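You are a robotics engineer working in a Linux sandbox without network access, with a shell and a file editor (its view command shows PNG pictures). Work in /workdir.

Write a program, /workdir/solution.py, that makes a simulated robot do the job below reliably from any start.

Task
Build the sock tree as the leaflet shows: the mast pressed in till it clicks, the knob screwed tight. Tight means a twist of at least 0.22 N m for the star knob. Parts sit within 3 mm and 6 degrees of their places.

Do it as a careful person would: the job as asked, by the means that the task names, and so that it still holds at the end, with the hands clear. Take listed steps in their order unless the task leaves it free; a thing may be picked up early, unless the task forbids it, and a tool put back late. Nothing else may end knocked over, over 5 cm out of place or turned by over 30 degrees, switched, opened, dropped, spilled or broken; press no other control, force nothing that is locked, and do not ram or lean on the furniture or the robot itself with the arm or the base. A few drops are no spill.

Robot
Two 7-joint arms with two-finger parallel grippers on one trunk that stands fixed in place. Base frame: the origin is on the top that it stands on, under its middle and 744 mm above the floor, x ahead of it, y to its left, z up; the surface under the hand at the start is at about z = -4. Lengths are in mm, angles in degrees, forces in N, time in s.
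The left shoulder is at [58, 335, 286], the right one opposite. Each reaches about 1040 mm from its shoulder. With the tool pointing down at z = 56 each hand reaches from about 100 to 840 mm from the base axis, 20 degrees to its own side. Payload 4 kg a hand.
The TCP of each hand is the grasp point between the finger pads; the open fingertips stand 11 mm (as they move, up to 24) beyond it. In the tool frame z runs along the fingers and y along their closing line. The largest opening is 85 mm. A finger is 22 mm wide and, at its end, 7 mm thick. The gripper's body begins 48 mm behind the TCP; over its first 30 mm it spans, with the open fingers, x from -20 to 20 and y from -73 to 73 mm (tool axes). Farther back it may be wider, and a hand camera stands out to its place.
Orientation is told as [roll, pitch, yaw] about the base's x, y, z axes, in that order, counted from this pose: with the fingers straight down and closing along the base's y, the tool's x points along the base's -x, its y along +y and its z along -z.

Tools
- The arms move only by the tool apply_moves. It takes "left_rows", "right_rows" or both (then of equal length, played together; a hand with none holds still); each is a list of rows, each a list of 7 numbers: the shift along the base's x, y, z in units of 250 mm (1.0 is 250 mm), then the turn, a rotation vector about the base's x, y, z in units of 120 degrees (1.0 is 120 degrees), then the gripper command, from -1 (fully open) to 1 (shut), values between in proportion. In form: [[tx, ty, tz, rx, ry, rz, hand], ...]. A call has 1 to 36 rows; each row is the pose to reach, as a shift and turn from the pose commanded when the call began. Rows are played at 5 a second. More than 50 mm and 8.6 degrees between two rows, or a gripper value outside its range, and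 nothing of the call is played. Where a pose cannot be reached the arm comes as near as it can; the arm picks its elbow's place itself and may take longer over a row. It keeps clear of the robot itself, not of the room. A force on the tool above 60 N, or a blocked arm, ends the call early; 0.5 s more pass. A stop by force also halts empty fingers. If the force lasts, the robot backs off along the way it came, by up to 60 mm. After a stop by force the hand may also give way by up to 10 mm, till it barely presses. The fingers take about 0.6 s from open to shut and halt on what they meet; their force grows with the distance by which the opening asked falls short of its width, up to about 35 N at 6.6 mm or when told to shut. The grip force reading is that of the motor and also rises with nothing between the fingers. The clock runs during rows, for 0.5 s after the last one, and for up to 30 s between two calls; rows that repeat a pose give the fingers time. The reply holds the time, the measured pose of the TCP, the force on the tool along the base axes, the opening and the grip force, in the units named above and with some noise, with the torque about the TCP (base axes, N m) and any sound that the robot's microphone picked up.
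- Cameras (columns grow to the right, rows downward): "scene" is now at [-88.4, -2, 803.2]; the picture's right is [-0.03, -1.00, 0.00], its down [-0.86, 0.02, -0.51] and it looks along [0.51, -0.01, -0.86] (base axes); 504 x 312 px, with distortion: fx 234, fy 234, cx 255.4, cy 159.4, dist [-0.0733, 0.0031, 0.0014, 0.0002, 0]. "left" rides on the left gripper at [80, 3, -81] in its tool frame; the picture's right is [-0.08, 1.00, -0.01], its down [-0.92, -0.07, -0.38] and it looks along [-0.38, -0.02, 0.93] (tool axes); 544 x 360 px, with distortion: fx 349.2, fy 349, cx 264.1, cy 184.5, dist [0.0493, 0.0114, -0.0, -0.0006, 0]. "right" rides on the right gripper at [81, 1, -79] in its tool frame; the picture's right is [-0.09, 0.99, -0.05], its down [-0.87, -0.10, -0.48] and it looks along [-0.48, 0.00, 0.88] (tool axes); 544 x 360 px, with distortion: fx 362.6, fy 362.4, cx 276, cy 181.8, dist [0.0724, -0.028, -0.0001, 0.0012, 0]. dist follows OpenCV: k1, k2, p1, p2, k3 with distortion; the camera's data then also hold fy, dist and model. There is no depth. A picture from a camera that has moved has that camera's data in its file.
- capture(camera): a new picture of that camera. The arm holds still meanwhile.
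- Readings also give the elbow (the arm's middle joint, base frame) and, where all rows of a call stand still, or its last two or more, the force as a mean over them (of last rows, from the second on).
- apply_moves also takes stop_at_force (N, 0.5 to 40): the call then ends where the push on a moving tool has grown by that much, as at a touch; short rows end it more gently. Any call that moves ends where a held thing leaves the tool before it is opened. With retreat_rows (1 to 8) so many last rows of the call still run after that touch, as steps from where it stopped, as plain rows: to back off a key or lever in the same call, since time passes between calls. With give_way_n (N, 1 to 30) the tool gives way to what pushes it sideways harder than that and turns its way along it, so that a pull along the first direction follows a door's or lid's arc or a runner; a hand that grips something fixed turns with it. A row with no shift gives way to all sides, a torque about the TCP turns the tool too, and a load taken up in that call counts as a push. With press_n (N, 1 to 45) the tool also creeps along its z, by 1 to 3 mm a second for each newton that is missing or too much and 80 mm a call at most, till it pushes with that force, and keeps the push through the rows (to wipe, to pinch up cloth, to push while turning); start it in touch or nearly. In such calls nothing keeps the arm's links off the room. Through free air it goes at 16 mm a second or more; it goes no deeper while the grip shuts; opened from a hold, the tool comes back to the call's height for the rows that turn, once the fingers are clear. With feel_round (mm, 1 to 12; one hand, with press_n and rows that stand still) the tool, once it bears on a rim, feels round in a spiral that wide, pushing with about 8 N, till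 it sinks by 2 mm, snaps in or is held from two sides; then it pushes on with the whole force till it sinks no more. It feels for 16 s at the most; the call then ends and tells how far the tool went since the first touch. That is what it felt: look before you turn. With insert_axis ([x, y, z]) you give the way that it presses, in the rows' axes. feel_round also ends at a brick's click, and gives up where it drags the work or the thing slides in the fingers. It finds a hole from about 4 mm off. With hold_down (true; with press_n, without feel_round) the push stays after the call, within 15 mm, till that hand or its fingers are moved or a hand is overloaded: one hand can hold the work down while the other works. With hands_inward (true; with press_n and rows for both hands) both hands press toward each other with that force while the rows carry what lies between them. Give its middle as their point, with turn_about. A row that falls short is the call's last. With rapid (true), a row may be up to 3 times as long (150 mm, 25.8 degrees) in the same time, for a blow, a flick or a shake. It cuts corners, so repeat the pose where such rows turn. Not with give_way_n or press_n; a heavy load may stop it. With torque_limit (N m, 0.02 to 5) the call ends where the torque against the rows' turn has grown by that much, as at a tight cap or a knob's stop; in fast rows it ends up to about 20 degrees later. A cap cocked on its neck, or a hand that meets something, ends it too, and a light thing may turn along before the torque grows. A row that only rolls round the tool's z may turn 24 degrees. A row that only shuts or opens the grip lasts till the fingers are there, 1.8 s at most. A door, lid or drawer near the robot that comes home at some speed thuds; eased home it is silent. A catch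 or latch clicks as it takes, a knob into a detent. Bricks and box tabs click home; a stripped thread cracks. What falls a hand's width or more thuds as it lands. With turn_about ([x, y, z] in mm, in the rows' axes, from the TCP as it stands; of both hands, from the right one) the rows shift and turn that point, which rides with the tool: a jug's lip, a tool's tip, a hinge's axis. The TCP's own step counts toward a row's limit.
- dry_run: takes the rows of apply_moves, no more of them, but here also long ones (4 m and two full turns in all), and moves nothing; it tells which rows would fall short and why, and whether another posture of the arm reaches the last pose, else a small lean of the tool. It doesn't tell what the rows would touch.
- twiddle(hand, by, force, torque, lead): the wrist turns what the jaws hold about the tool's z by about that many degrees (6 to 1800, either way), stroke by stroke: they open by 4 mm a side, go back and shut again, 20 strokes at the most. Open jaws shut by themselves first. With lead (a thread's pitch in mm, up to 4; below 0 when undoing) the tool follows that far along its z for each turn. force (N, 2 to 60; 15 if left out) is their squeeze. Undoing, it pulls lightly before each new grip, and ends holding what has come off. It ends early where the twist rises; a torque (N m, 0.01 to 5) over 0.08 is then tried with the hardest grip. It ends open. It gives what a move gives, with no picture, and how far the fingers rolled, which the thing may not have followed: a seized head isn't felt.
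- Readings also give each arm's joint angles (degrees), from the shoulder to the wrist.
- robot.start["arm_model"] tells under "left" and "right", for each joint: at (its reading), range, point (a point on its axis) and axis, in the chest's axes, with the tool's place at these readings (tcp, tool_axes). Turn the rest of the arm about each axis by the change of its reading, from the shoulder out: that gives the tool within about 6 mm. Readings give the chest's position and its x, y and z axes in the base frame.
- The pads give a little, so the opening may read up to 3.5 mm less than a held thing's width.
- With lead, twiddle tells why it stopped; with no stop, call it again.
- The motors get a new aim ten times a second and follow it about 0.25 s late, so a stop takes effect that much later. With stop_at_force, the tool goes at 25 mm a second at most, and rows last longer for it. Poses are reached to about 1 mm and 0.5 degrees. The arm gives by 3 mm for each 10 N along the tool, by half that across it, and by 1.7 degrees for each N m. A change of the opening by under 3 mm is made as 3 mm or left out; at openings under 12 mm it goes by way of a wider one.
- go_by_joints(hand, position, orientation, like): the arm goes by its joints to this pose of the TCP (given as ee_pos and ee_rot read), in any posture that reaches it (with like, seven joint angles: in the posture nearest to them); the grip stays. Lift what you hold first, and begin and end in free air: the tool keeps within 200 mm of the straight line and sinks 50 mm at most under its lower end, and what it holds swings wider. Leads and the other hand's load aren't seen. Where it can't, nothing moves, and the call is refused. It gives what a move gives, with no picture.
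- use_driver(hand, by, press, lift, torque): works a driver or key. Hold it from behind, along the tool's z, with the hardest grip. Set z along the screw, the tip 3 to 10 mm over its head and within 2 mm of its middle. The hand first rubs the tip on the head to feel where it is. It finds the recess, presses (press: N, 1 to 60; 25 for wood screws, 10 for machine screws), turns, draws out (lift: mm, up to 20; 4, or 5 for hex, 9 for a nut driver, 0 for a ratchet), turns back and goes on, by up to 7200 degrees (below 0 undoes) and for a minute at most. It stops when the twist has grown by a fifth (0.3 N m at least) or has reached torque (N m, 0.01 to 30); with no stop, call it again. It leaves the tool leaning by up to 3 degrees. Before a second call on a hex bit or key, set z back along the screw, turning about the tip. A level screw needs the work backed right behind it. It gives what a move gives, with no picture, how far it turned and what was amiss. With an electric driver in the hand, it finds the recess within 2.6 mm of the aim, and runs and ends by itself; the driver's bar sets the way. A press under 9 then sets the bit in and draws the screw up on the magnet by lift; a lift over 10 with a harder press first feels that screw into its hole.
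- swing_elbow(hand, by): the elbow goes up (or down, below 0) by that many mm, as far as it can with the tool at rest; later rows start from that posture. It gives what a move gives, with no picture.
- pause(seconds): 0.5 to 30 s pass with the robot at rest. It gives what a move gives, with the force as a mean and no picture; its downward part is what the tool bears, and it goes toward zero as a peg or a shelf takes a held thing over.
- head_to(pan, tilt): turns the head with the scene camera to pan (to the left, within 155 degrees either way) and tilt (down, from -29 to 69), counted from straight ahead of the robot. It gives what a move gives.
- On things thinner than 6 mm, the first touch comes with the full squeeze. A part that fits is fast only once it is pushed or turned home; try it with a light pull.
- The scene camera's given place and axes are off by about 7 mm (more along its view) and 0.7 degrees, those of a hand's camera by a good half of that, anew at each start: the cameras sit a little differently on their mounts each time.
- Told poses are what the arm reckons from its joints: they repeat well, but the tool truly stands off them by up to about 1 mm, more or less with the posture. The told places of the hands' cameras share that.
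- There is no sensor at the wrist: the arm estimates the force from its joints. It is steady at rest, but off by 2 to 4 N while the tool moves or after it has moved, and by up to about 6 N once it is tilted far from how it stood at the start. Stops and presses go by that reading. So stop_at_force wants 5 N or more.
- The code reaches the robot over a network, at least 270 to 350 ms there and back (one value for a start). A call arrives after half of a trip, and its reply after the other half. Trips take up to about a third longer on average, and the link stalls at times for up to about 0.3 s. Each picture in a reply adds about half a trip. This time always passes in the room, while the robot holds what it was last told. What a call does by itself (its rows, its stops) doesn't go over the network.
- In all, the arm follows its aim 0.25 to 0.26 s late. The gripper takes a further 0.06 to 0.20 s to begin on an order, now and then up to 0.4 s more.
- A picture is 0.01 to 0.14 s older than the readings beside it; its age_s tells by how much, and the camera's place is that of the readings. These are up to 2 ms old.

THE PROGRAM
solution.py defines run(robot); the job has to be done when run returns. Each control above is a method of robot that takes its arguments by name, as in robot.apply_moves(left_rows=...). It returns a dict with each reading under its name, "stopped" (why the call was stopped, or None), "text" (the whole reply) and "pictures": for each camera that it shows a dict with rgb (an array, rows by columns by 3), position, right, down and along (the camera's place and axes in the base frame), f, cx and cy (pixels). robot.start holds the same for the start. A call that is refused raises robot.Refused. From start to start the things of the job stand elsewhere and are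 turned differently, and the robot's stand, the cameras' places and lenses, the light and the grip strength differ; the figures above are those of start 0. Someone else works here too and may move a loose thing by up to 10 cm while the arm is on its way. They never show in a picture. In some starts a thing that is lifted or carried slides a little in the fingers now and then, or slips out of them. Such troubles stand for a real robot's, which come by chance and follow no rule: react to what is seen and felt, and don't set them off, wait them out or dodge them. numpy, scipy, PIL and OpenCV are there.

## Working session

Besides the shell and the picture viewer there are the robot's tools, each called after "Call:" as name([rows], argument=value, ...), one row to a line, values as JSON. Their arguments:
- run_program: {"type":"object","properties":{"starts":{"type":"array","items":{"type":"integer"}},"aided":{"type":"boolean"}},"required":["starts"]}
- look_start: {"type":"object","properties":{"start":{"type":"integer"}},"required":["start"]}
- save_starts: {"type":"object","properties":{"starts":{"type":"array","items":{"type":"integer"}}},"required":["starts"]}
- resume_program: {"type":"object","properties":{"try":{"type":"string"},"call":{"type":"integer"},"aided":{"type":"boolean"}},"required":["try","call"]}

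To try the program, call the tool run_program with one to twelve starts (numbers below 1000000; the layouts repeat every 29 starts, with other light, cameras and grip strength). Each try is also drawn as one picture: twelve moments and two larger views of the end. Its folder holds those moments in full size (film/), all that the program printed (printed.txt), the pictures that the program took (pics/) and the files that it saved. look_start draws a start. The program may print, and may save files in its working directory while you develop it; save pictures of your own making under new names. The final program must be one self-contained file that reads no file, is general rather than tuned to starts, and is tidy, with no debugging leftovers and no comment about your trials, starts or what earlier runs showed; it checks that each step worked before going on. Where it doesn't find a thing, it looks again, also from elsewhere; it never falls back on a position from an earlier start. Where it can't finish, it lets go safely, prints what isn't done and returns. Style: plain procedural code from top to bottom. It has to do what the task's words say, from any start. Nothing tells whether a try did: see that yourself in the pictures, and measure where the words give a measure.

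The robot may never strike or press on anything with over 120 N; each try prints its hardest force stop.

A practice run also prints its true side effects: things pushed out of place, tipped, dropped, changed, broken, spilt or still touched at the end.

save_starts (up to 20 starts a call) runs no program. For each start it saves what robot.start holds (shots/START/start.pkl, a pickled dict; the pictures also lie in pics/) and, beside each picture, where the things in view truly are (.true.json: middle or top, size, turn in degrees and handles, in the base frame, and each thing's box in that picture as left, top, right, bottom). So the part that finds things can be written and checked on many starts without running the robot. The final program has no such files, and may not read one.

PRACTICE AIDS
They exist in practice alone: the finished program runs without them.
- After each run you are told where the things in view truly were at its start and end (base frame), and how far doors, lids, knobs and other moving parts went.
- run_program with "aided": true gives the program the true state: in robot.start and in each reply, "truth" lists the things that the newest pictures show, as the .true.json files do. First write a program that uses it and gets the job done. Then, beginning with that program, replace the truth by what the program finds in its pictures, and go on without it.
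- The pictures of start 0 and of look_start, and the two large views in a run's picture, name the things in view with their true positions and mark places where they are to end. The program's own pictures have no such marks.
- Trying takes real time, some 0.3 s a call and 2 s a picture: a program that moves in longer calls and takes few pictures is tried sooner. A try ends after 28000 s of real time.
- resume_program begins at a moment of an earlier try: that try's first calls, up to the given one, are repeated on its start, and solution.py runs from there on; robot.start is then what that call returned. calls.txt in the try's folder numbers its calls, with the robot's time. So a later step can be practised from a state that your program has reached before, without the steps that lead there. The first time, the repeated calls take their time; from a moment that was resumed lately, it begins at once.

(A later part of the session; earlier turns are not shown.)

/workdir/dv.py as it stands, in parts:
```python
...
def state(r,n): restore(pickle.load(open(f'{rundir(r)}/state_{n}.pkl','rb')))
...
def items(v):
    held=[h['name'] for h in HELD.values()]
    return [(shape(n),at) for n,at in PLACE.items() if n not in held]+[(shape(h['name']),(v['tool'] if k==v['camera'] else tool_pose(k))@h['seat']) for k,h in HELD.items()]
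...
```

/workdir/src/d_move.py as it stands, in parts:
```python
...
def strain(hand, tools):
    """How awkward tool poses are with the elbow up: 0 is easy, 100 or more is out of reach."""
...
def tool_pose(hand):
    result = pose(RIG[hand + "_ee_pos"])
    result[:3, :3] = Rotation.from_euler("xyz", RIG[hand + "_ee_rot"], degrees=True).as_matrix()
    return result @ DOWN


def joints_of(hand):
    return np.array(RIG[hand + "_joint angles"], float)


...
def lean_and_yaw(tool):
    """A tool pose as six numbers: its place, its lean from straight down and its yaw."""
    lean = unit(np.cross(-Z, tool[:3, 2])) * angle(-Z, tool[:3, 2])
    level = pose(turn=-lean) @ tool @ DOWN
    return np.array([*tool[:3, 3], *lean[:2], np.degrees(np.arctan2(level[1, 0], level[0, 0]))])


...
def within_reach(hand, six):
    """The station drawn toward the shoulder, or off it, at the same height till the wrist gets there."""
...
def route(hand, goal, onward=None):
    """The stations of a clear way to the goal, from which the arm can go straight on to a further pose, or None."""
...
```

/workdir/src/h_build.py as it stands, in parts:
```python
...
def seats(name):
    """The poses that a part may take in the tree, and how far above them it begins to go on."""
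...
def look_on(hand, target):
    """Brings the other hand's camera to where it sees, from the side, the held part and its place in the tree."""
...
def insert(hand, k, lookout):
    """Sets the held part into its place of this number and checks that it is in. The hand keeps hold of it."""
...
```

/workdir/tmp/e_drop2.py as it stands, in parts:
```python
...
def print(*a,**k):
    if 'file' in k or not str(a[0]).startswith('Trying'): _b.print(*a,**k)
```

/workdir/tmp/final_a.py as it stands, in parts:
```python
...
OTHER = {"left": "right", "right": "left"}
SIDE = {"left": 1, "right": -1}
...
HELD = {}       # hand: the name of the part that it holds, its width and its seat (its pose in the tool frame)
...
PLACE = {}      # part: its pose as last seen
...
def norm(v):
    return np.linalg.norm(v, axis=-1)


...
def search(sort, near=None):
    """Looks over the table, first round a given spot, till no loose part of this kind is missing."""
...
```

```bash
cd /workdir && cat src/a_base.py src/g_hand.py
```

```text
"""Builds the sock tree: mast into the foot, then hub, four drying arms, clamp disc and star knob.

Lengths are in mm and angles in degrees. A pose is a 4 x 4 matrix. A box is a 4 x 4 matrix too:
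its columns are its three half edges and its middle.
"""
import functools
import itertools

import cv2
import numpy as np
from scipy.spatial.transform import Rotation

HANDS = ("left", "right")
OTHER = {"left": "right", "right": "left"}
SIDE = {"left": 1, "right": -1}
X, Y, Z = np.eye(3)
DOWN = np.diag([-1.0, 1.0, -1.0, 1.0])      # the tool with its fingers straight down
WIDE = 85.0                                 # the largest opening

RIG = {}        # the robot, its arm model and its newest readings
LENS = {}       # hand: its camera's data
TOLD = {}       # hand: the pose of its camera in the tool frame, as the robot tells it
MOUNT = {}      # hand: that pose as measured
JAWS = {}       # hand: the opening last asked for
TRAIL = {}      # hand: the stations of its last way through free air
HELD = {}       # hand: the name of the part that it holds, its width and its seat (its pose in the tool frame)
SITE = {}       # the kit's scale, the height of board and table, and what stands fixed
PLACE = {}      # part: its pose as last seen
BUILT = []      # the parts that are in the tree
MISSED = []     # the tool poses at which a pick has failed
HEARD = []      # the sounds that the microphone has picked up


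class Trouble(Exception):
    """A step did not work."""


def need(condition, complaint):
    if not condition:
        raise Trouble(complaint)


# ---------------------------------------------------------------- geometry

def norm(v):
    return np.linalg.norm(v, axis=-1)


def unit(v):
    v = np.asarray(v, float)
    return v / np.maximum(norm(v), 1e-9)[..., None]


def dot(a, b):
    return (a * b).sum(-1)


def across(v, axis):
    """What is left of v without its part along a unit axis."""
    return v - dot(v, axis)[..., None] * axis


def angle(a, b):
    return np.degrees(np.arccos(np.clip(dot(unit(a), unit(b)), -1, 1)))


def heading(degrees):
    return np.array([np.cos(np.radians(degrees)), np.sin(np.radians(degrees)), 0.0])


def pose(at=(0, 0, 0), turn=(0, 0, 0)):
    """A pose from a place and a rotation vector."""
    result = np.eye(4)
    result[:3, :3] = cv2.Rodrigues(np.radians(np.asarray(turn, float)))[0]
    result[:3, 3] = at
    return result


def frame(at, z, x):
    """A pose with the given z axis and an x axis as near to the given one as can be."""
    result = pose(at)
    z = unit(z)
    x = unit(across(np.asarray(x, float), z))
    result[:3, :3] = np.array([x, np.cross(z, x), z]).T
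    return result


def inv(a):
    return np.linalg.inv(a)


def shifted(a, by):
    return pose(by) @ a


def carry(a, points):
    return np.asarray(points, float) @ a[:3, :3].T + a[:3, 3]


def turn_between(a, b):
    """The rotation vector, in the base's axes, that takes pose a to pose b."""
    return Rotation.from_matrix(b[:3, :3] @ a[:3, :3].T).as_rotvec(degrees=True)


def box(x, y, z):
    """The box that spans these three ranges."""
    ranges = np.array([x, y, z], float)
    result = np.diag([*np.abs(ranges[:, 1] - ranges[:, 0]) / 2, 1])
    result[:3, 3] = ranges.mean(1)
    return result


def beam(a, b, half_x, half_y, x=X):
    """The box round the line from a to b."""
    along = np.subtract(b, a)
    return frame(a, along, x) @ box((-half_x, half_x), (-half_y, half_y), (0, norm(along)))


def gaps(movers, others, most=40.0):
    """For each set of boxes in movers, its least distance from the other boxes (below 0: overlap)."""
    a = movers.reshape(-1, 4, 4)
    spread_a, spread_b = np.abs(a[:, :3, :3]).sum(2), np.abs(others[:, :3, :3]).sum(2)
    apart = np.abs(a[:, None, :3, 3] - others[None, :, :3, 3]) - spread_a[:, None] - spread_b[None]
    i, j = np.nonzero(apart.max(2) < most)
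    halves = np.concatenate([a[i, :3, :3], others[j, :3, :3]], 2)
    faces = unit(halves.transpose(0, 2, 1))
    skew = np.cross(faces[:, :3, None], faces[:, None, 3:]).reshape(-1, 9, 3)
    axes = np.concatenate([faces, unit(skew + 1e-7)], 1)
    between = np.abs(dot(axes, (a[i, :3, 3] - others[j, :3, 3])[:, None]))
    result = np.full(len(a), most)
    np.minimum.at(result, i, (between - np.abs(axes @ halves).sum(2)).max(1))
    return result.reshape(movers.shape[:-2]).min(-1)


# ---------------------------------------------------------------- gripping

# Where a part can be held: the spot between the pads, the closing lines, the width there, how far
# the fingertips may go past the spot, and how awkward it is to fit the part from that hold.
UNFIT = 100.0
HOLDS = {
    "mast": [(Z * z, ring(1, 4), 19.8, (12, 7, 3), cost)
             for z, cost in ((68, 0), (85, 0.3), (110, 0.8), (20, UNFIT), (150, UNFIT))],
    "hub": [(Z * 15, ring(1, 4), 57.5, (9, 5), 0)],
    "arm": [*((X * x + Z * 5.8, [Y, -Y], 11.6, (12, 8, 4), cost)
              for x, cost in ((24, 0), (42, 1.5), (62, 4), (103, UNFIT))),
            *((X * x + Z * 5.8, [Z, -Z], 11.6, (8, 4, 2, -1.5, -5), UNFIT) for x in (19, 33, 47, 61, 97, 103.4, 110)),
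            (Z * -13.5, [X, -X], 9.7, (6, 3), UNFIT), (X * 103.4 + Z * 25, [X, -X], 52.5, (3,), UNFIT)],
    "disc": [(Z * 13, ring(1, 12), 23.0, (5, 2), 0), (Z * 21.5, ring(1, 12), 23.0, (7.5,), 1.5),
             (Z * 3.5, ring(1, 12), 52.8, (2,), 3)],
    "knob": [(Z * 13, ring(1, 12), 33.5, (9, 5), 0), (Z * 6, ring(1, 12), 33.5, (5,), UNFIT)],
}
GRIPS = {}


def fitting_cost(sort, closing, lean):
    """How awkward it is to fit a part with the tool leaning so far about this closing line."""
    if sort == "arm":
        return UNFIT if closing[2] or abs(lean) > 20 else float(closing[1] < 0)
    least, most = {"mast": (30, 60), "hub": (-30, 30), "disc": (-30, 30), "knob": (0, 0)}[sort]
    return 0 if least <= lean <= most else UNFIT


def grips(name):
    """All grips on a part, each with the part's seat in the tool frame."""
    sort, scale = kind(name), SITE["scale"]
    if sort not in GRIPS:
        GRIPS[sort] = []
        for spot, closings, width, depths, cost in HOLDS[sort]:
            for closing, lean, depth in itertools.product(closings, range(-180, 180, 15), depths):
                closing = np.r_[closing, 0][:3]
                way = carry(pose(turn=-lean * closing), Y if closing[2] else -Z)
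                tool = frame((spot + way * depth) * scale - way * fingertip(width * scale), way, np.cross(closing, way))
                slant = abs(way @ SLIM.get(sort, 0 * Z))
                if slant > 0.75 or depth + 11 * slant < 1.9:
                    continue
                if gaps((tool @ hand_boxes(width * scale + 8))[None], shape(name)["boxes"])[0] > 0.8:
                    GRIPS[sort].append(dict(seat=inv(tool), width=width * scale, spot=spot * scale,
                                            cost=3 / max(depth, 1) + 4 * (sort == "arm" and closing[0] != 0),
                                            fitting=cost + fitting_cost(sort, closing, lean)))
    return GRIPS[sort]


def roominess(tools, load, others):
    """A cost for each tool pose: 0 with room all round, 100 where the load would touch something."""
    gap = gaps(tools[:, None] @ load, others, 10.0)
    return np.clip(1 - gap / 6, 0, 1) + 100.0 * (gap < 1)


def way_in(tools):
    """For a tool pose, or for each of several, the poses on the straight way into it."""
    return tools[..., None, :, :] @ np.array([pose(-Z * back) for back in (0, 15, 30, 55)])


def alike(a, b):
    """From 0 to 1, how nearly two tool poses put the fingers in the same places."""
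    closing = min(angle(a[:3, 1], b[:3, 1]), angle(a[:3, 1], -b[:3, 1]))
    return max(0, 1 - (norm(a[:3, 3] - b[:3, 3]) + angle(a[:3, 2], b[:3, 2]) / 2 + closing) / 50)


def pick_options(name):
    """The ways to take a loose part where it lies: (cost, hand, grip, opening, the tool's pose).

    The pads may come a little askew to the faces of a slim part; they turn it square as they shut.
    """
    options, room = [], room_boxes([name])
    for grip, askew in itertools.product(grips(name), (0, 7, -7, 14, -14) if kind(name) in SLIM else [0]):
        spot = pose(carry(grip["seat"], grip["spot"]))
        tools = way_in(PLACE[name] @ inv(grip["seat"]) @ spot @ pose(turn=X * askew) @ inv(spot))
        lean = angle(tools[0, :3, 2], -Z)
        if lean > 63 or roominess(tools[:1], hand_boxes(grip["width"]), room)[0] >= 100:
            continue
        tight, opening = min((roominess(tools, hand_boxes(opening), room).max() + cost, opening)
                             for opening, cost in zip(grip["width"] + np.array([22, 14, 8, 5]), (0, 0.3, 0.8, 3)))
        cost = grip["cost"] + abs(askew) / 6 + tight + (lean / 45) ** 2
        cost += sum(2 * alike(tools[0], at) for at in MISSED)
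        options += [(cost + strain(hand, tools).max(), hand, grip, opening, tools[0]) for hand in HANDS]
    return cheapest(options)


def cheapest(options):
    """The options that can be done, the best first."""
    return sorted((option for option in options if option[0] < 100), key=lambda option: option[0])


def setting_costs(hand, name, grip):
    """For each of a part's places in the tree, how awkward it is to set it there from this grip and let go.

    The wrist had better keep off the other hand's side and be wound back for the knob, and a drying arm had better
    not reach out over others that are still to come.
    """
    if grip["fitting"] >= UNFIT:
        return np.array([UNFIT])
    targets, entry = seats(name)
    tools = np.array(targets) @ inv(grip["seat"])
    above = pose(Z * (entry + 30)) @ tools
    costs = np.maximum(strain(hand, tools), strain(hand, above)) + (angle(tools[:, :3, 2], -Z) / 45) ** 2
    costs += 3 * np.maximum(SIDE[hand] * tools[:, 1, 2], 0)
    if name == "knob":
        costs += angle(tools[:, :3, 0], np.cross(Z, tools[:, :3, 3] - shoulder(hand))) / 60
    for other in loose("arm") if kind(name) == "arm" else ():
        if other != name and other in PLACE:
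            apart = centre(other, PLACE[other]) - [carry(at, 110 * X) for at in targets]
            costs += 3 * np.clip(1 - norm(apart[:, :2]) / 220, 0, 1)
    return costs + grip["fitting"] + roominess(tools, hand_boxes(min(grip["width"] + 12, WIDE)), room_boxes([name]))


def locate(name):
    """Gets a loose part's pose from two close pictures, and looks for it where it is gone."""
    sort, spot = kind(name), None
    for farther in (0, 0, 25, 50, 75):
        if name not in PLACE:
            search(sort, spot)
        need(name in PLACE, f"the {sort} is not to be found")
        before, spot = PLACE[name], centre(name, PLACE[name])
        length = before[:3, :3] @ SLIM.get(sort, 0 * Z)
        distance = farther + (265 if sort == "mast" else 215)
        views = look_twice(HANDS, carry(before, shape(name)["points"][::15]), distance, length)
        update_places(sort, views)
        if name in PLACE and PLACE[name] is not before and len(showing(name, PLACE[name], views, 0.75)) == 2:
            return
        if name in PLACE and PLACE[name] is before:
            del PLACE[name]
    raise Trouble(f"the {sort} cannot be made out well")


def ends_borne(name, at, view):
    """Whether a picture bears out the edges that run across a long part. The others fit anywhere along it."""
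    form, length = shape(name), SLIM[kind(name)]
    crosswise = np.abs(form["tangents"] @ length) < 0.5
    ends = {key: values if key in ("boxes", "solids") else values[crosswise] for key, values in form.items()}
    at, _ = fit(form, at, [view], (8, 4, 2), [0.5] * 6)
    at, score = fit(ends, at, [view], (8, 4, 2), (*(0.1 + 2 * length), 0.01, 0.01, 0.01), pivot=at)
    return score > 0.14 or visible_edges(ends, at, view)[3].sum() < 4


def unmoved(name, view):
    """Whether a picture from just over a part shows it where it is thought to be."""
    at, score = fit(shape(name), PLACE[name], [view], (6, 4, 2), (0.5, 0.5, 0.1, 0.1, 0.1, 0.5))
    near = score > 0.3 and norm(centre(name, at) - centre(name, PLACE[name])) < 3
    return near and (kind(name) not in SLIM or ends_borne(name, at, view))


def check_hold(hand):
    """Makes sure that the hand still has its part. If not, the fingers are opened, as they may have met another."""
    hold = HELD[hand]
    if opening_of(hand) < hold["width"] / 2:
        SITE["lost at"] = centre(hold["name"], tool_pose(hand) @ hold["seat"])
        del HELD[hand]
        PLACE.pop(hold["name"], None)
        set_jaws(hand, hold["width"] + 4)
        raise Trouble(f"the {kind(hold['name'])} slipped out")


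def back_off(hand, by=55):
    slide(hand, tool_pose(hand) @ pose(-Z * by), 12)


def let_go(hand):
    """Opens the fingers a little and draws them back. The part is taken to stay where it is."""
    hold = HELD.pop(hand)
    PLACE[hold["name"]] = tool_pose(hand) @ hold["seat"]
    set_jaws(hand, hold["width"] + 12)
    back_off(hand)


def grasp(hand, name, grip, tool):
    """Goes in from just behind a grip and shuts the fingers; tells whether they hold the part."""
    opening = JAWS[hand]
    if slide(hand, tool, 5, stop_at_force=9) or norm(tool_pose(hand)[:3, 3] - tool[:3, 3]) < 2:
        set_jaws(hand, 0)
        if abs(opening_of(hand) - grip["width"]) < 5:
            HELD[hand] = dict(grip, name=name, failures=0)
            return True
        set_jaws(hand, opening)
    back_off(hand)
    return False


def lift(hand, name, grip, tool):
    """Grasps a loose part from just over it and lifts it clear."""
    need(unmoved(name, snap(hand)), f"the {kind(name)} has been moved")
    need(grasp(hand, name, grip, tool), f"the {kind(name)} did not come between the fingers")
    if kind(name) in SLIM and not ends_borne(name, tool_pose(hand) @ grip["seat"], snap(hand)):
        let_go(hand)
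        raise Trouble(f"the {kind(name)} lies otherwise in the fingers than planned")
    ends = np.array([shifted(tool, 45 * Z), tool @ pose(-55 * Z)])
    slide(hand, ends[gaps(ends[:, None] @ load_boxes(hand), room_boxes(), 8.0).argmax()], 9)
    check_hold(hand)


def pick(name, options):
    """Takes a loose part by the first of these options that an arm can get to; tells whether one could."""
    for _, hand, grip, opening, tool in options[:8] + options[8:60:5]:
        park(OTHER[hand])
        if abs(JAWS[hand] - opening) > 1:
            set_jaws(hand, opening)
        if travel(hand, tool @ pose(-55 * Z), tool):
            try:
                lift(hand, name, grip, tool)
            except Trouble:
                MISSED.append(tool)
                raise
            return True
    return False


def see_held(hand, views):
    """Finds how the part sits in the fingers now.

    A fit that has the part slid counts for less where it also has more of it out of sight.
    """
    hold, here = HELD[hand], tool_pose(hand)
    form, pivot = shape(hold["name"]), here @ pose(carry(hold["seat"], hold["spot"]))
    before = here @ hold["seat"]

    def shown(at):
        return 0.01 + sum(in_sight(view, carry(at, form["points"])).mean() for view in views)

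    def tried(slip, roll=0.15):
        start = pivot @ slip @ inv(pivot) @ before
        at, score = fit(form, start, views, (10, 6, 4, 3, 2), (2, 0.5, 2, roll, 2, 0.3), pivot)
        return score * min(1, shown(at) / shown(before)) ** 0.5, inv(here) @ at

    firm = tried(pose())
    slips = [pose((x, 0, z), Y * turn) for x in (-8, 0, 8) for z in (-5, 0, 6) for turn in (-22, -10, 0, 10, 22)]
    slid = best_of([*map(tried, slips), *(tried(pose(turn=X * turn), 2) for turn in (-14, -7, 7, 14))])
    score, seat = slid if slid[0] > firm[0] + 0.05 else firm
    need(score > 0.25, f"the {kind(hold['name'])} cannot be made out in the fingers")
    hold["seat"] = seat


# ---------------------------------------------------------------- changing the grip

# The axes that point up when a part rests on the board, and how far each rest is from the one to fit it from.
RESTS = {"mast": [(up, 0) for up in (X, -X, Y, -Y)], "hub": [(Z, 0), *((up, 6) for up in (X, -X, Y, -Y))],
         "arm": [(Y, 0), (-Y, 0), (unit(Z - 0.15 * X), 3), (unit(0.15 * X - Z), 3)], "disc": [(Z, 0), (-Z, 12)],
         "knob": [(Z, 0), (-Z, 12), *((heading(side), 6) for side in range(30, 360, 60))]}


def takeovers(grip, wanted):
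    """Those of the wanted grips (cost, grip) that leave room for a hand that has this grip."""
    def swept(grip, spare):
        return np.concatenate([tool @ hand_boxes(grip["width"] + spare) for tool in way_in(inv(grip["seat"]))[::3]])

    room = gaps(np.array([swept(other, 16) for _, other in wanted]), swept(grip, 12), 30.0) if wanted else []
    return cheapest((cost + (30 - gap) / 8 + 100 * (gap < 6), other) for (cost, other), gap in zip(wanted, room))


def wanted_grips(hand, name):
    """The grips (cost, grip) from which this hand can set the part into the tree."""
    return cheapest((grip["cost"] + setting_costs(hand, name, grip).min(), grip) for grip in grips(name))


def meetings(hand, grip):
    """Poses of the held part at which the other hand can take it by this grip, the best first.

    None is under the tree; the best are low and away from the table's edge.
    """
    hold, other = HELD[hand], OTHER[hand]
    giver, taker = inv(hold["seat"]), inv(grip["seat"])
    between = inv(frame(grip["spot"], giver[:3, 2] - taker[:3, 2] + Z / 99, taker[:3, 0] + taker[:3, 1] / 9))
    turns = np.array([pose(turn=Z * yaw) @ pose(turn=Y * pitch) @ pose(turn=Z * roll) @ between
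                      for yaw in range(0, 360, 20) for pitch in (70, 90, 110) for roll in range(0, 360, 20)])
    spots = np.array([*map(pose, itertools.product((330, 430, 530, 630), range(-300, 301, 100), (150, 240, 330)))])
    poses = (spots[:, None] @ turns).reshape(-1, 4, 4)
    middles = (poses @ pose(middle(hold["name"])))[:, :3, 3]
    costs = norm(middles - tool_pose(hand)[:3, 3]) / 500 + (edgeward(middles) / 100) ** 2 + middles[:, 2] / 400
    for who, tool in ((hand, giver), (other, taker)):
        costs += np.maximum(strain(who, poses @ tool), strain(who, poses @ tool @ pose(-55 * Z)))
        costs += (angle((poses @ tool)[:, :3, 2], -Z) / 70) ** 2
    costs += angle(poses[:, :3, :3] @ (giver[:3, 2] - taker[:3, 2]), -Y * SIDE[hand]) ** 2 / 50 ** 2
    drawn_back = pose(-55 * Z) @ hand_boxes(WIDE)
    both = np.concatenate([giver @ load_boxes(hand), giver @ drawn_back, taker @ drawn_back])
    poses = poses[np.argsort(costs)[:min(600, np.sum(costs < 100))]]
    room = np.concatenate([room_boxes(), *(pose(-Z * by) @ tree_boxes() for by in (50, 100, 150))])
    return poses[gaps(poses[:, None] @ both, room) > 30] if len(poses) else poses


def hand_over(hand, choice):
    """Passes the part to the other hand, which takes it by one of these grips; tells whether it did."""
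    hold, other = HELD[hand], OTHER[hand]
    name = hold["name"]
    for _, grip in choice[:4]:
        for at in meetings(hand, grip)[:40:8]:
            park(other)
            arrived = travel(hand, at @ inv(hold["seat"]), at @ inv(hold["seat"]) @ pose(-55 * Z))
            check_hold(hand)
            if arrived and abs(JAWS[other] - grip["width"] - 16) > 1:
                set_jaws(other, grip["width"] + 16)
            if arrived and travel(other, at @ inv(grip["seat"]) @ pose(-55 * Z), at @ inv(grip["seat"])):
                check_hold(hand)
                see_held(hand, [snap(hand), snap(other)])
                need(takeovers(hold, [(0, grip)]), f"the {kind(name)} has slid in the fingers")
                tool = tool_pose(hand) @ hold["seat"] @ inv(grip["seat"])
                slide(other, tool @ pose(-40 * Z), 10)
                need(grasp(other, name, grip, tool), f"the {kind(name)} did not come between the fingers")
                let_go(hand)
                check_hold(other)
                return True
    return False


def resting_options(hand, rests):
    """Free places on the board where the hand can lay its part down in one of these rests: (cost, the part's pose).

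    A part that is not yet upright there has to lie so that a hand can come at its top face.
    """
    hold = HELD[hand]
    name, form = hold["name"], shape(hold["name"])
    room, fingers = room_boxes(), hand_boxes(hold["width"] + 12)
    standing = room[room[:, 2, 3] > SITE["level"]]
    spots = carry(SITE["board"], list(itertools.product(range(-330, 331, 22), range(-108, 109, 36), [0])))
    options = []
    for up, cost in rests:
        rest = inv(frame(middle(name), up, np.roll(up, 1) + 0.1))
        rest = shifted(rest, Z * (1.5 - carry(rest, form["points"])[:, 2].min()))
        lean = angle((rest @ inv(hold["seat"]))[:3, 2], -Z)
        if lean < 63:
            poses = np.array([pose(spot, Z * yaw) @ rest for spot in spots for yaw in range(0, 360, 30)])
            tools = poses @ inv(hold["seat"])
            free = gaps(poses[:, None] @ form["boxes"], standing, 90.0)
            costs = cost + lean / 45 + (90 - free) / 30 + 100 * (free < 10)
            costs += [0 if on_board(carry(at, form["points"][::9]), 19) else 100 for at in poses]
            costs += np.max([np.abs(norm(poses[:, :2, 3] - shoulder(who)[:2]) - 480) / 100 for who in HANDS], 0)
            costs += strain(hand, tools) + roominess(tools, fingers, room)
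            if cost and not up[2]:
                onward = [poses @ frame(middle(name) + 20 * (up + Z), -up - Z, x) for x in (Z, -Z)]
                efforts = [strain(who, tool) + roominess(tool, fingers, room) for who in HANDS for tool in onward]
                costs += np.min(efforts, 0).clip(0, 5)
            options += zip(costs, poses)
    return cheapest(options)


def put_down(hand, upright=False):
    """Lays the part on a free place of the board; tells whether it did."""
    park(OTHER[hand])
    rests = RESTS[kind(HELD[hand]["name"])]
    for _, at in resting_options(hand, rests[:1] if upright else rests)[:40:4]:
        tool = at @ inv(HELD[hand]["seat"])
        arrived = travel(hand, shifted(tool, 35 * Z), tool)
        check_hold(hand)
        if arrived:
            slide(hand, shifted(tool, -2 * Z), 3, stop_at_force=6)
            let_go(hand)
            return True
    return False


def regrip_cost(hand, name, grip, wanted):
    """How much it takes to get from this grip to setting the part into the tree."""
    direct = setting_costs(hand, name, grip).min()
    passed = min((cost for cost, _ in takeovers(grip, wanted[OTHER[hand]][:24])), default=20)
    if kind(name) in SLIM:
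        return min(direct, 3 + passed)
    lean = angle(grip["seat"][2, :3], -Z)
    fingers, ground = inv(grip["seat"]) @ hand_boxes(grip["width"] + 12), box((-500, 500), (-500, 500), (-50, -1.5))
    can_stand = lean < 50 and gaps(fingers[None], ground[None])[0] > 1
    return min(direct, 5 if can_stand else 12 + lean / 30, 10 + passed)


def urgency(name):
    """Parts on top of others go first, then those near the tree, which will spread over them. Lower is sooner."""
    if name not in PLACE:
        return 100
    others = np.concatenate([PLACE[other] @ shape(other)["boxes"] for other in PLACE if other != name])
    rising = np.array([shifted(PLACE[name], Z * by) @ shape(name)["boxes"] for by in range(8, 50, 8)])
    return np.clip(-gaps(rising, others).min(), 0, 10) + norm(centre(name, PLACE[name]) - PLACE["foot"][:3, 3]) / 100


def take(sort):
    """Picks up a loose part of this kind, in the grip that leads to the tree most easily."""
    if "lost at" in SITE:
        search(sort)
    tried = []
    while len(tried) < len(loose(sort)):
        name = min((name for name in loose(sort) if name not in tried), key=urgency)
        locate(name)
        tried.append(name)
        if urgency(name) < min((urgency(other) for other in loose(sort) if other not in tried), default=100) + 1.5:
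            wanted = {hand: wanted_grips(hand, name) for hand in HANDS}
            options, onward = pick_options(name), {}
            for _, hand, grip, *_ in options:
                if (hand, id(grip)) not in onward:
                    onward[hand, id(grip)] = regrip_cost(hand, name, grip, wanted)
            options = [(cost + onward[hand, id(grip)], hand, grip, *more) for cost, hand, grip, *more in options]
            if pick(name, cheapest(options)):
                return
    raise Trouble(f"no hand gets at the {sort}")


def change_grip(hand):
    """Stands a small part upright to take it anew, or passes a part to the other hand, or lays it down another way."""
    hold, other = HELD[hand], OTHER[hand]
    name = hold["name"]
    wanted = {who: wanted_grips(who, name) for who in HANDS}
    if kind(name) not in SLIM and put_down(hand, upright=True):
        return
    if hand_over(hand, takeovers(hold, wanted[other])) or put_down(hand):
        return
    passing = takeovers(hold, [(grip["cost"], grip) for grip in grips(name)])
    need(hand_over(hand, cheapest((cost + regrip_cost(other, name, grip, wanted), grip) for cost, grip in passing)),
         f"the grip on the {kind(name)} cannot be changed")


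def fetch(sort):
    """Gets a part of this kind into a hand, in a grip from which it can be set into the tree. Gives that hand.

    A part that has twice failed in one grip is laid down and taken anew.
    """
    for _ in range(6):
        if not HELD:
            take(sort)
        (hand, hold), = HELD.items()
        if hold["failures"] > 1 and put_down(hand):
            continue
        if setting_costs(hand, hold["name"], hold).min() < 100:
            return hand
        change_grip(hand)
    raise Trouble(f"no grip on the {sort} serves to fit it")
```

```bash
cd /workdir && cat src/h_build.py; cat tmp/t29.py; cat dv.py
```

```text
# ---------------------------------------------------------------- building the tree

SOCKET_FLOOR = 15.5
PITCH, SNUG, TIGHT = 1.25, 0.1, 0.3     # the knob's thread, and its twist in N m
GOES_ON = {"mast": ["foot"], "hub": ["mast"], "arm": ["hub"], "disc": ["mast", "hub"], "knob": ["mast", "hub", "disc"]}


def seats(name):
    """The poses that a part may take in the tree, and how far above them it begins to go on."""
    scale, sort = SITE["scale"], kind(name)
    clamp = SHOULDER + HUB_HIGH + BAR_HIGH
    spot, step, entry = {
        "mast": (Z * SOCKET_FLOOR, 90, SOCKET_TOP - SOCKET_FLOOR),
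        "hub": (Z * SHOULDER, 90, STUD_TIP - SHOULDER),
        "arm": (X * HOLE_OUT + Z * HUB_HIGH, 90, LEG_LONG),
        "disc": (Z * clamp, 30, STUD_TIP - clamp),
        "knob": (Z * (clamp + DISC_HIGH), 30, STUD_TIP - clamp - DISC_HIGH)}[sort]
    poses = [PLACE[GOES_ON[sort][0]] @ pose(turn=Z * yaw) @ pose(spot * scale) for yaw in range(0, 360, step)]
    taken = [PLACE[other] for other in BUILT if kind(other) == sort and other != name]
    return [at for at in poses if all(norm(at[:3, 3] - other[:3, 3]) > 10 for other in taken)], entry * scale


def solids_of(name, at):
    return [planes @ inv(at) for planes in shape(name)["solids"]]


def tree_shape(names, near):
    """The edges of these parts of the tree round a spot, as one shape in the base frame."""
    pieces = []
    for number, name in enumerate(names):
        form, at = shape(name), PLACE[name]
        piece = {key: form[key] @ at[:3, :3].T for key in ("tangents", "faces", "other faces", "outward")}
        piece.update(points=carry(at, form["points"]), piece=form["piece"] + 10 * number, colour=form["colour"])
        pieces.append({key: values[norm(piece["points"] - near) < 90] for key, values in piece.items()})
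    whole = {key: np.concatenate([piece[key] for piece in pieces]) for key in pieces[0]}
    return dict(whole, solids=[planes for name in BUILT for planes in solids_of(name, PLACE[name])])


def see_tree(names, near, views, spread=(3, 3, 0.3, 0.01, 0.01, 1)):
    """Brings the tree's place in line with views of these parts of it."""
    change, score = fit(tree_shape(names, near), pose(), views, (14, 10, 6, 4, 2, 2), spread, pivot=pose(near))
    if score < 0.25:
        search_tree()
        raise Trouble("the tree was not in its place")
    move_tree(change)


def steadied(view, names, near):
    """The view of the hand that looks on, shifted till it shows the tree where the working hand has found it."""
    pivot = frame(near, near - view["eye"][:3, 3], view["eye"][:3, 0])
    spread = (2, 2, 0.1, 0.01, 0.01, 0.01)
    change, score = fit(tree_shape(names, near), pose(), [behind_load(view)], (8, 6, 4, 2, 2), spread, pivot)
    return dict(view, eye=inv(change) @ view["eye"]) if score > 0.25 else view


def behind_load(view):
    """The view, with what the hands hold counted among what hides things from it."""
    for hand, hold in HELD.items():
        tool = view["tool"] if view["camera"] == hand else tool_pose(hand)
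        view = blocked(view, tool @ hold["seat"] @ shape(hold["name"])["boxes"])
    return view


def lookouts(hand, over, points):
    """Poses near the one over the tree, those first from which the loaded hand sees the most of these points."""
    rated = []
    for side, pitch in itertools.product(range(0, 360, 45), (0, 12, 24)):
        tool = shifted(over, 12 * Z + 45 * heading(side)) @ pose(turn=Y * pitch)
        hidden = 1 - in_sight(behind_load(view_from(hand, tool)), points).mean()
        rated.append((strain(hand, tool) + pitch / 50 + 3 * hidden, tool))
    return [tool for _, tool in cheapest(rated)]


def bring_over(hand):
    """Carries the part over one of its places in the tree. Gives that place's number and a picture taken on the way."""
    hold = HELD[hand]
    name, (targets, _) = hold["name"], seats(hold["name"])
    costs = setting_costs(hand, name, hold)
    costs += [norm(turn_between(tool_pose(hand) @ hold["seat"], target)) / 400 for target in targets]
    top = max(carry(PLACE[part], shape(part)["points"])[:, 2].max() for part in BUILT)
    park(OTHER[hand])
    for k in np.roll(np.argsort(costs)[:np.sum(costs < 100)], -hold["failures"]):
        bottom = carry(targets[k], shape(name)["points"])[:, 2].min()
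        over = shifted(targets[k] @ inv(hold["seat"]), Z * (top + 16 - bottom))
        points = tree_shape(GOES_ON[kind(name)], targets[k][:3, 3])["points"]
        points = points[np.argsort(norm(points - targets[k][:3, 3]))[:300:3]]
        for tool in lookouts(hand, over, points)[:3]:
            arrived = travel(hand, tool, over)
            check_hold(hand)
            if arrived:
                view = snap(hand)
                slide(hand, over, 15)
                return k, view
    raise Trouble(f"the {kind(name)} cannot be brought over the tree")


def look_on(hand, target):
    """Brings the other hand's camera to where it sees, from the side, the held part and its place in the tree."""
    hold, tool = HELD[hand], tool_pose(hand)
    points = shape(hold["name"])["points"]
    points = points[np.argsort(norm(points))[:180:6]]
    points = np.concatenate([carry(at, points) for at in (target, shifted(target, 25 * Z), tool @ hold["seat"])])
    sights = [unit(heading(side) * slope - Z) for slope in (1.2, 1.7, 2.5) for side in range(0, 360, 15)]
    sights = [sight for sight in sights if angle(sight, target[:3, 3] - (tool @ MOUNT[hand])[:3, 3]) > 35]
    if JAWS[OTHER[hand]] < WIDE:
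        set_jaws(OTHER[hand], WIDE)
    for distance, sideways in ((220, 0.6), (220, 0.3), (300, 0.3), (260, 0)):
        if look([OTHER[hand]], points, distance, [sight for sight in sights if abs(sight @ tool[:3, 1]) >= sideways]):
            return True
    return False


def see_both(hand, near, earlier):
    """Finds the tree and the held part anew, in new pictures by both hands."""
    check_hold(hand)
    sort = kind(HELD[hand]["name"])
    own, side = snap(hand), snap(OTHER[hand])
    if earlier:
        see_tree(GOES_ON[sort], near, [behind_load(view) for view in (*earlier, own)])
    see_held(hand, [blocked(view, tree_boxes()) for view in (own, steadied(side, GOES_ON[sort], near))])


def lower(hand, home, short):
    """Lowers the part till it is within so much of home, feeling round for the hole where it sticks."""
    for _ in range(3):
        slide(hand, shifted(tool_pose(hand), Z * (home[2, 3] - 2 - tool_pose(hand)[2, 3])), 1.5, stop_at_force=6)
        check_hold(hand)
        if tool_pose(hand)[2, 3] - home[2, 3] < short:
            return
        play(hand, [row(hand)] * 2, press_n=9, feel_round=3, insert_axis=[0, 0, -1])


def astray(at, target):
    """How far a part is from a pose, in mm, and how far it leans, in degrees."""
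    return norm(at[:3, 3] - target[:3, 3]), angle(at[:3, 2], target[:3, 2])


def insert(hand, k, lookout):
    """Sets the held part into its place of this number and checks that it is in. The hand keeps hold of it."""
    hold = HELD[hand]
    name, sort = hold["name"], kind(hold["name"])
    targets, entry = seats(name)
    near, short = targets[k][:3, 3] + entry / 2 * Z, {"mast": 5, "knob": entry + 1.5}.get(sort, 3)
    need(look_on(hand, targets[k]), f"the other hand cannot see the {sort}")
    for height in (entry + 7, entry + 3):
        see_both(hand, near, [lookout])
        target = seats(name)[0][k]
        home = target @ inv(hold["seat"])
        drive(hand, line(tool_pose(hand), shifted(home, Z * max(tool_pose(hand)[2, 3] - home[2, 3], height)), 5))
        slide(hand, shifted(home, height * Z), 5, stop_at_force=7)
    lower(hand, home, short)
    see_both(hand, near, [])
    off, lean = astray(tool_pose(hand) @ hold["seat"], target)
    need(off < short + 0.5 and lean < 6, f"the {sort} did not go in")


def seen_in_place(name, target, views):
    """The part's pose, where the views show it at this place in the tree; else None."""
    views = [blocked(steadied(view, GOES_ON[kind(name)], target[:3, 3]), tree_boxes()) for view in views]
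    fits = [fit(shape(name), target @ pose(turn=Y * droop), views, (12, 8, 5, 3, 2), (1, 1, 1, 2, 2, 2), target)
            for droop in (0, 2.5, 5)]
    score, at = best_of((score, at) for at, score in fits)
    off, lean = astray(at, target)
    return at if score > 0.2 and off < 5 and lean < 8 else None


def check_built(name, target):
    """Makes sure that a part stands in its place without the fingers, looking again from elsewhere if in doubt."""
    PLACE[name] = target
    at = seen_in_place(name, target, [snap(hand) for hand in HANDS])
    if at is None:
        views = look_twice(HANDS, carry(target, shape(name)["points"][::15]), 260)
        at = seen_in_place(name, target, views) if views else None
    if at is None:
        SITE["lost at"] = PLACE.pop(name)[:3, 3]
        raise Trouble(f"the {kind(name)} did not stay in its place")
    PLACE[name] = at if kind(name) == "arm" else target
    BUILT.append(name)


def reach_over(spot, opening):
    """Brings an open hand straight over a spot on the tree's axis and finds the tree from there.

    Gives that hand and its pose at the spot.
    """
    tools = [spot @ pose(turn=Z * yaw) @ DOWN for yaw in range(0, 360, 90)]
    options = [(strain(hand, way_in(shifted(at, 25 * Z))).max() + norm(at[:3, 3] - shoulder(hand)) / 1000, hand, at)
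               for hand in HANDS for at in tools]
    for _, hand, tool in cheapest(options):
        park(OTHER[hand])
        set_jaws(hand, opening)
        if travel(hand, shifted(tool, 80 * Z), tool):
            before, upright = PLACE["mast"], [name for name in BUILT if name in ("mast", "hub", "disc")]
            see_tree(upright, spot[:3, 3] - 30 * Z, [snap(hand)], (3, 3, 0.05, 0.01, 0.01, 0.5))
            return hand, PLACE["mast"] @ inv(before) @ tool
    raise Trouble("no hand gets over the tree")


def clicked():
    return any("snap" in sound or "click" in sound for sound in HEARD)


def press_mast():
    """Presses on the mast's shoulder, a fingertip on either side of the tenon, till it clicks."""
    hand, tool = reach_over(PLACE["mast"] @ pose(Z * (SHOULDER * SITE["scale"] + fingertip(12) + 3)), 34)
    slide(hand, tool, 5, stop_at_force=9)
    set_jaws(hand, 0)
    for force in (25, 35, 45, 45) if abs(opening_of(hand) - 11.9 * SITE["scale"]) < 3 else ():
        play(hand, [row(hand)] * 12, press_n=force)
        if clicked():
            break
    slide(hand, shifted(tool_pose(hand), 2 * Z))
    set_jaws(hand, 34)
    back_off(hand, 80)
    need(clicked(), "the mast has not clicked in")


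def start_thread(hand):
    """Turns the knob about its own axis under a light push, as far as the wrist goes, so that its thread catches."""
    tool = tool_pose(hand)
    axis = (tool @ HELD[hand]["seat"])[:3, 3]
    turns = [-8 * Z * k for k in range(1, 37)]
    path = [pose(axis, turn) @ shifted(tool, -axis) for turn in turns]
    while len(turns) > 1 and not follow(hand, path[:len(turns)], joints_of(hand)):
        turns = turns[:-3] or turns[:1]
    rows = [row(hand, turn=turn) for turn in turns]
    play(hand, rows, press_n=5, torque_limit=TIGHT, turn_about=(axis - tool[:3, 3]).tolist())
    check_hold(hand)


def knob_gap():
    return PLACE["knob"][2, 3] - seats("knob")[0][0][2, 3]


def twist(hand, by, torque):
    """Turns the knob on, stroke by stroke, and notes how far down that takes it. Tells whether it met this torque."""
    reply = call("twiddle", hand=hand, by=by, lead=PITCH, torque=torque)
    PLACE["knob"] = shifted(PLACE["knob"], -Z * min(reply["fingers rolled"] / 360 * PITCH, knob_gap()))
    return "torque" in str(reply["stopped"])


def screw_knob():
    """Runs the knob down the stud and tightens it on the disc."""
    spot = pose(Z * (4 * SITE["scale"] + fingertip(33.5)))
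    hand, tool = reach_over(PLACE["knob"] @ spot, 55)
    slide(hand, tool, 5, stop_at_force=9)
    tight = any(twist(hand, 720, SNUG) for _ in range(5)) and twist(hand, 50, TIGHT)
    set_jaws(hand, 55)
    back_off(hand, 80)
    need(tight, "the knob does not come tight")
    need(knob_gap() < 3, "the knob sticks above the disc")


def build(sort):
    """Adds one part of this kind to the tree. One that slips out right over its place may have dropped into it."""
    hand = fetch(sort)
    name = HELD[hand]["name"]
    k, lookout = bring_over(hand)
    over, perch = tool_pose(hand), pose(Z * (seats(name)[1] if sort == "knob" else 0))
    try:
        insert(hand, k, lookout)
        if sort == "knob":
            start_thread(hand)
            turned = inv(seats(name)[0][k]) @ tool_pose(hand) @ HELD[hand]["seat"]
            perch = frame(Z * turned[2, 3], Z, turned[:3, 0])
        let_go(hand)
    except Trouble:
        if hand in HELD:
            slide(hand, shifted(tool_pose(hand), Z * (over[2, 3] - tool_pose(hand)[2, 3])), 4)
            raise
        back_off(hand)
    check_built(name, seats(name)[0][k] @ perch)


def persist(step, *arguments):
    """Does a step, and does it over where it goes wrong."""
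    for left in reversed(range(8)):
        try:
            return step(*arguments)
        except Trouble as trouble:
            need(left, str(trouble))
            print(f"Trying again: {trouble}.")
            for hold in HELD.values():
                hold["failures"] += 1


def wake(robot):
    RIG.update(robot.start, robot=robot)
    SITE.update(gain={}, scale=1.0, level=3.0, fixed={"trunk": TRUNK}, screens=np.zeros((0, 4, 4)))
    keep_above(UNSEEN)
    for hand in HANDS:
        LENS[hand], JAWS[hand] = robot.start["pictures"][hand], WIDE
        eye = frame(*(LENS[hand][key] for key in ("position", "along", "right")))
        TOLD[hand] = MOUNT[hand] = inv(tool_pose(hand)) @ eye


def clear_away(hand):
    """Lays down what the hand may still hold, if need be right where it is, and parks the hand."""
    if hand in HELD and not put_down(hand):
        slide(hand, shifted(tool_pose(hand), Z * (SITE["level"] - tool_pose(hand)[2, 3])), 5, stop_at_force=6)
        let_go(hand)
    park(hand)


def run(robot):
    wake(robot)
    steps = [("find the parts", survey), ("set the mast in", build, "mast"), ("press it home", press_mast),
             *((f"fit {part}", build, kind(part)) for part in PARTS[1:]), ("screw the knob tight", screw_knob)]
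    try:
        while steps:
            persist(*steps[0][1:])
            del steps[0]
        print("The sock tree is built.")
    except Trouble as trouble:
        print(f"Stopped: {trouble}. Not done: {', '.join(step[0] for step in steps)}.")
    for hand in sorted(HANDS, key=lambda hand: hand not in HELD):
        try:
            persist(clear_away, hand)
        except Trouble as trouble:
            print(f"The {hand} hand is not parked: {trouble}.")


import sys; sys.path.insert(0,'.')
import dv
from dv import *
import re
for d in ('runs/034_start124','runs/032_start121'):
    log=open(d+'/log.txt').read()
    m=re.search(r'\[(\d+) t\d+\] +TROUBLE the other hand',log)
    state(d,m[1]); (h,hold),=HELD.items(); o=OTHER[h]
    T,e=seats(hold['name']); tg=min(T,key=lambda t:norm(t[:3,3]-(tool_pose(h)@hold['seat'])[:3,3]))
    C=[]
    def trav(hand,tool,onward=None):
        C.append(tool); return False
    dv.travel=trav; dv.set_jaws=lambda *a:None
    look_on(h,tg); print(d,lean_and_yaw(tool_pose(o)),joints_of(o))
    print([ (lambda r:r and len(r))(route(o,t)) for t in C[::2]])
    why(o,C[0],most=5); why(o,C[20],most=5)
import pickle,cv2,numpy as np
def load(s): return pickle.load(open(f'/workdir/data/{s}.pkl','rb'))
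def grid(ims,cols,out='tmp/a.png',sc=1):
    ims=[cv2.resize(i,None,fx=sc,fy=sc,interpolation=cv2.INTER_AREA) if sc!=1 else i for i in ims]
    while len(ims)%cols: ims.append(ims[0]*0)
    cv2.imwrite('/workdir/'+out,np.vstack([np.hstack(ims[i:i+cols]) for i in range(0,len(ims),cols)]))
def bgr(c): return c['rgb'][:,:,::-1].copy()
STARTS=[0,1,2,4,7,8,11,13,14,16,17,19,20,22,24]
import glob,time
def source(parts='abcd'):
    s=''.join(open(f).read() for f in sorted(glob.glob('/workdir/src/*.py')) if f.split('/')[-1][0] in parts)
    return s
exec(compile(source('abcdefgh'),'solution','exec'))
def mkview(c):
    h=c['hand']; v=dict(c,camera=h,own=np.zeros((0,4,4)),eye=frame(c['position'],c['along'],c['right']))
    if h!='scene':
        v['tool']=v['eye']@inv(TOLD[h]); v['own']=v['tool']@finger_boxes(c['opening'])
    return develop(v)
def tru(D,n): return [t for t in D['start']['truth'] if n in t['name']]
def setup(s):
    D=load(s); RIG.update(D['start']); SITE.clear(); PLACE.clear(); SITE.update(gain={},scale=1.0,fixed={},screens=np.zeros((0,4,4)))
    for h in HANDS:
        M=[inv(c['tool'])@frame(c['position'],c['along'],c['right']) for c in D['foot']+D['close'] if c['hand']==h]
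        c=D['start']['pictures'][h]; TOLD[h]=MOUNT[h]=inv(tool_pose(h))@frame(c['position'],c['along'],c['right']); D['M'+h]=M
    return D
def draw(v,items,sc=1,crop=None,blockers=()):
    im=bgr(v); im=cv2.convertScaleAbs(im,alpha=min(2,130/np.median(im))); im=cv2.resize(im,None,fx=sc,fy=sc,interpolation=cv2.INTER_CUBIC); allp=[]
    for form,at in items:
        i,px,n,o=visible_edges(form,at,v); allp.append(px)
        for p,oo in zip(px,o):
            q=tuple(np.round(((p+.5)*sc-.5)*16).astype(int)); cv2.circle(im,q,12 if sc>1 else 4,(255,0,255) if oo else (0,200,0),-1,cv2.LINE_AA,4)
    if crop:
        p=np.concatenate(allp); c=(p.min(0)+p.max(0))/2*sc if len(p) else (0,0)
        im=cv2.getRectSubPix(im,crop,(float(int(c[0]))+.5,float(int(c[1]))+.5))
    return im
def calib(D):
    f=tru(D,'foot')[0]; F=pose([*f['centre'][:2],f['foot_top_z'][0]],Z*f['yaw']); SITE['scale']=f['size'][0]/150
    V=[mkview(c) for c in D['foot']+D['survey']]
    for h in HANDS:
        px=[]
        for v in V:
            if v['camera']==h:
                P=carry(F,np.c_[ring(100,60),np.zeros(60)]); px.append(sample(v['rgb'].astype(np.float32),project(v,P[in_sight(v,P)])))
        SITE['gain'][h]=1/np.median(np.concatenate(px),0)
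    V=[develop(v) for v in V]
    F2,q=calibrate(V,F); V=[develop(v) for v in V]
    return F,F2,q,V
np.set_printoptions(suppress=True,precision=1,linewidth=200)
def site(s):
    D=setup(s); F,F2,q,V=calib(D); b=tru(D,'board')[0]; SITE['level']=F2[2,3]; PLACE['foot']=F2
    SITE['board']=pose([*b['centre'][:2],0],Z*b['yaw']); balance_colours(V); fit_board(V[-8:])
    l=tru(D,'leaflet')[0]; L=pose([*l['centre'][:2],F2[2,3]-9],Z*l['yaw'])
    if L[:3,1]@(np.array(b['centre'])-l['centre'])>0: L=L@pose(turn=Z*180)
    L=L@pose((0,-96,0)); SITE['fixed']['leaflet']=np.array([L@pose(turn=X*62)@box((-214,214),(-2,302),(-8,2)),L@box((-180,180),(125,200),(0,230))])
    return D,V
def quick(s):
    st,V,n,C,S,M,P=pickle.load(open(f'/workdir/data/site{s}.pkl','rb'))
    RIG.update(st); SITE.clear(); SITE.update(S); SITE['screens']=SITE['fixed']['leaflet'][:1]; MOUNT.update(M); PLACE.clear(); PLACE.update(P)
    return dict(start=st),V[:n],V[n:],C
def restore(st):
    for k,v in st.items():
        if k=='_N': continue
        g=globals()[k]; g.clear(); (g.extend if k in('BUILT','HEARD') else g.update)(v)
    GRIPS.clear()
def rundir(r):
    return glob.glob(f'/workdir/runs/*{r}')[-1] if not r.startswith('runs') else '/workdir/'+r
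def state(r,n): restore(pickle.load(open(f'{rundir(r)}/state_{n}.pkl','rb')))
def vload(r,n,keep=False):
    d=pickle.load(open(f'{rundir(r)}/v{n:03d}.pkl','rb'))
    if not keep: restore(d['state'])
    v=d['view']; v['rgb']=cv2.imdecode(v['rgb'],1); v['truth']=d['truth']; return develop(v)
def items(v):
    held=[h['name'] for h in HELD.values()]
    return [(shape(n),at) for n,at in PLACE.items() if n not in held]+[(shape(h['name']),(v['tool'] if k==v['camera'] else tool_pose(k))@h['seat']) for k,h in HELD.items()]
def why(hand,goal,onward=None,most=14):
    start, load, others = tool_pose(hand), load_boxes(hand), obstacles(hand)
    first, last = gaps(np.array([start @ load, goal @ load]), others)
    print('from',lean_and_yaw(start),'to',lean_and_yaw(goal),'gaps',first,last,'strain',strain(hand,goal),joints_of(hand))
    tail = [] if onward is None else line(goal, onward, 30)
    for k,st in enumerate(ways(hand,start,goal)):
        if k>=most: break
        path=through(st,32); fine=np.array(through(st,15))
        needed = np.minimum(first + 0.15 * norm(fine[:, :3, 3] - start[:3, 3]), last + 0.15 * norm(fine[:, :3, 3] - goal[:3, 3]))
        g=gaps(fine[:, None] @ load, others, 20.0)-np.minimum(needed - 1.5, 18)
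        j=joints_of(hand); msg='ok'; lg=99
        for i,p in enumerate(path+tail):
            f=follow(hand,[p],j)
            if not f: msg=f'stuck {i}/{len(path)}'; break
            j=f[0]; lg=min(lg,gaps(f[1][:,1:],others).min())
        print(k,f'z{st[1][2]:.0f} yaw{st[-1][5]-st[0][5]:.0f} gap {g.min():.0f}@{g.argmin()}/{len(g)} link {lg:.0f}',msg,j.round())
def P(at,z,x): return frame(at,z,x)
def pload(f):
    import json
    c=json.load(open(f[:-4]+'.json')); c['rgb']=cv2.imread(f)[:,:,::-1].copy(); return make_view(c,f[:-4].split('_')[-1])
```

```bash
cd /workdir && cat > tmp/t30.py <<'EOF'
import sys; sys.path.insert(0,'.')
import dv
from dv import *
import re
for d in ('runs/034_start124','runs/032_start121'):
    log=open(d+'/log.txt').read()
    m=re.search(r'\[(\d+) t\d+\] +TROUBLE the other hand',log)
    state(d,m[1]); (h,hold),=HELD.items(); o=OTHER[h]
    T,e=seats(hold['name']); tg=min(T,key=lambda t:norm(t[:3,3]-(tool_pose(h)@hold['seat'])[:3,3]))
    C=[]
    def trav(hand,tool,onward=None):
        C.append(tool); return False
    dv.travel=trav; dv.set_jaws=lambda *a:None
    look_on(h,tg); print(d,lean_and_yaw(tool_pose(o)),joints_of(o), 'holder', lean_and_yaw(tool_pose(h)), 'foot',PLACE['foot'][:3,3])
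    print(len(C))
    for c in C[::6]: print('  ',lean_and_yaw(c), strain(o,c))
    orig=dv.ways
    def fam(kind):
        def ways(hand,start,goal):
            a, b = lean_and_yaw(start), lean_and_yaw(goal)
            short = (b[5] - a[5] + 180) % 360 - 180
            ends = [np.r_[b[:5], a[5] + turn] for turn in (short, short - np.copysign(360, short))]
            random = np.random.default_rng(0)
            for b in ends*20:
                if kind==0:
                    side=within_reach(hand,b+np.r_[random.normal(0,50),SIDE[hand]*random.uniform(50,300),random.uniform(0,60),0,0,0])
                    yield [a,side,b]
        return ways
    for k in (0,):
        dv.ways=fam(k)
        t=time.time()
        print(k,[ (lambda r:r and len(r))(route(o,t)) for t in C[::2]],time.time()-t)
    dv.ways=orig
    print('orig',[ (lambda r:r and len(r))(route(o,t)) for t in C[::2]])
EOF
./py tmp/t30.py
```

```text
runs/034_start124 [499.9 199.3 339.9   0.1   0.2 159.5] [  4.6  21.6 -18.1  74.7   6.6  84.9  -1.7] holder [507.  -50.5 308.9  -0.    0.1 -83. ] foot [501.6  -5.9   2.4]
40
   [389.9 -37.8 281.5  -7.5 -67.7 159.2] 0.05230433549634392
   [399.7 -16.  293.3 -16.5 -62.  127.8] 0.4231445908890006
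   [ 387.4  -57.1  278.6    0.7  -68.9 -177.2] 0.1784894284444166
   [425.9 -59.1 343.2  -0.6 -49.5   2.2] 0.12418011411091788
   [372.  -59.1 395.3  -0.6 -40.9   2.2] 0.3973163648645459
   [ 359.8  -87.3  305.    14.6  -67.2 -173.6] 0.0
   [387.  -71.7 355.2   5.4 -50.9  33.5] 0.027606525930345332
0 [None, 3, 3, 3, None, None, 3, 3, 3, None, None, None, None, None, None, 3, None, None, None, None] 4.600186586380005
orig [None, None, None, None, None, None, None, None, None, None, 5, None, None, None, 5, None, None, None, None, None]
runs/032_start121 [500.6 200.  340.3  -0.1  -0.2   0.7] [ 15.5  20.2  -1.1  75.4   0.4  84.2 162.7] holder [448.5 -52.1 296.8   0.1   0.1 -87.7] foot [446.5 -11.1   4.5]
40
   [367.8 -67.4 330.3   1.3 -37.5   0.5] 0.12491429993832544
   [354.1 -58.3 317.   -3.7 -46.3   9.9] 0.26587104122637134
   [354.  -67.4 317.    1.4 -46.1   0.6] 0.08089953075031268
   [350.6 -56.6 312.9  -2.8 -48.3 -30.1] 0.2093745914723147
   [298.8 -87.  368.7   1.  -39.9  37.1] 0.16674657671779675
   [331.8 -79.4 347.9   7.8 -38.4 -12.6] 0.016659477495931187
   [321.6 -97.2 332.1  11.  -44.8  20. ] 0.0
0 [None, None, None, None, None, None, None, None, None, None, None, None, None, None, None, None, None, None, None, None] 6.750906944274902
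orig [None, None, None, None, None, None, None, None, None, None, None, None, None, None, None, None, None, None, None, None]
```

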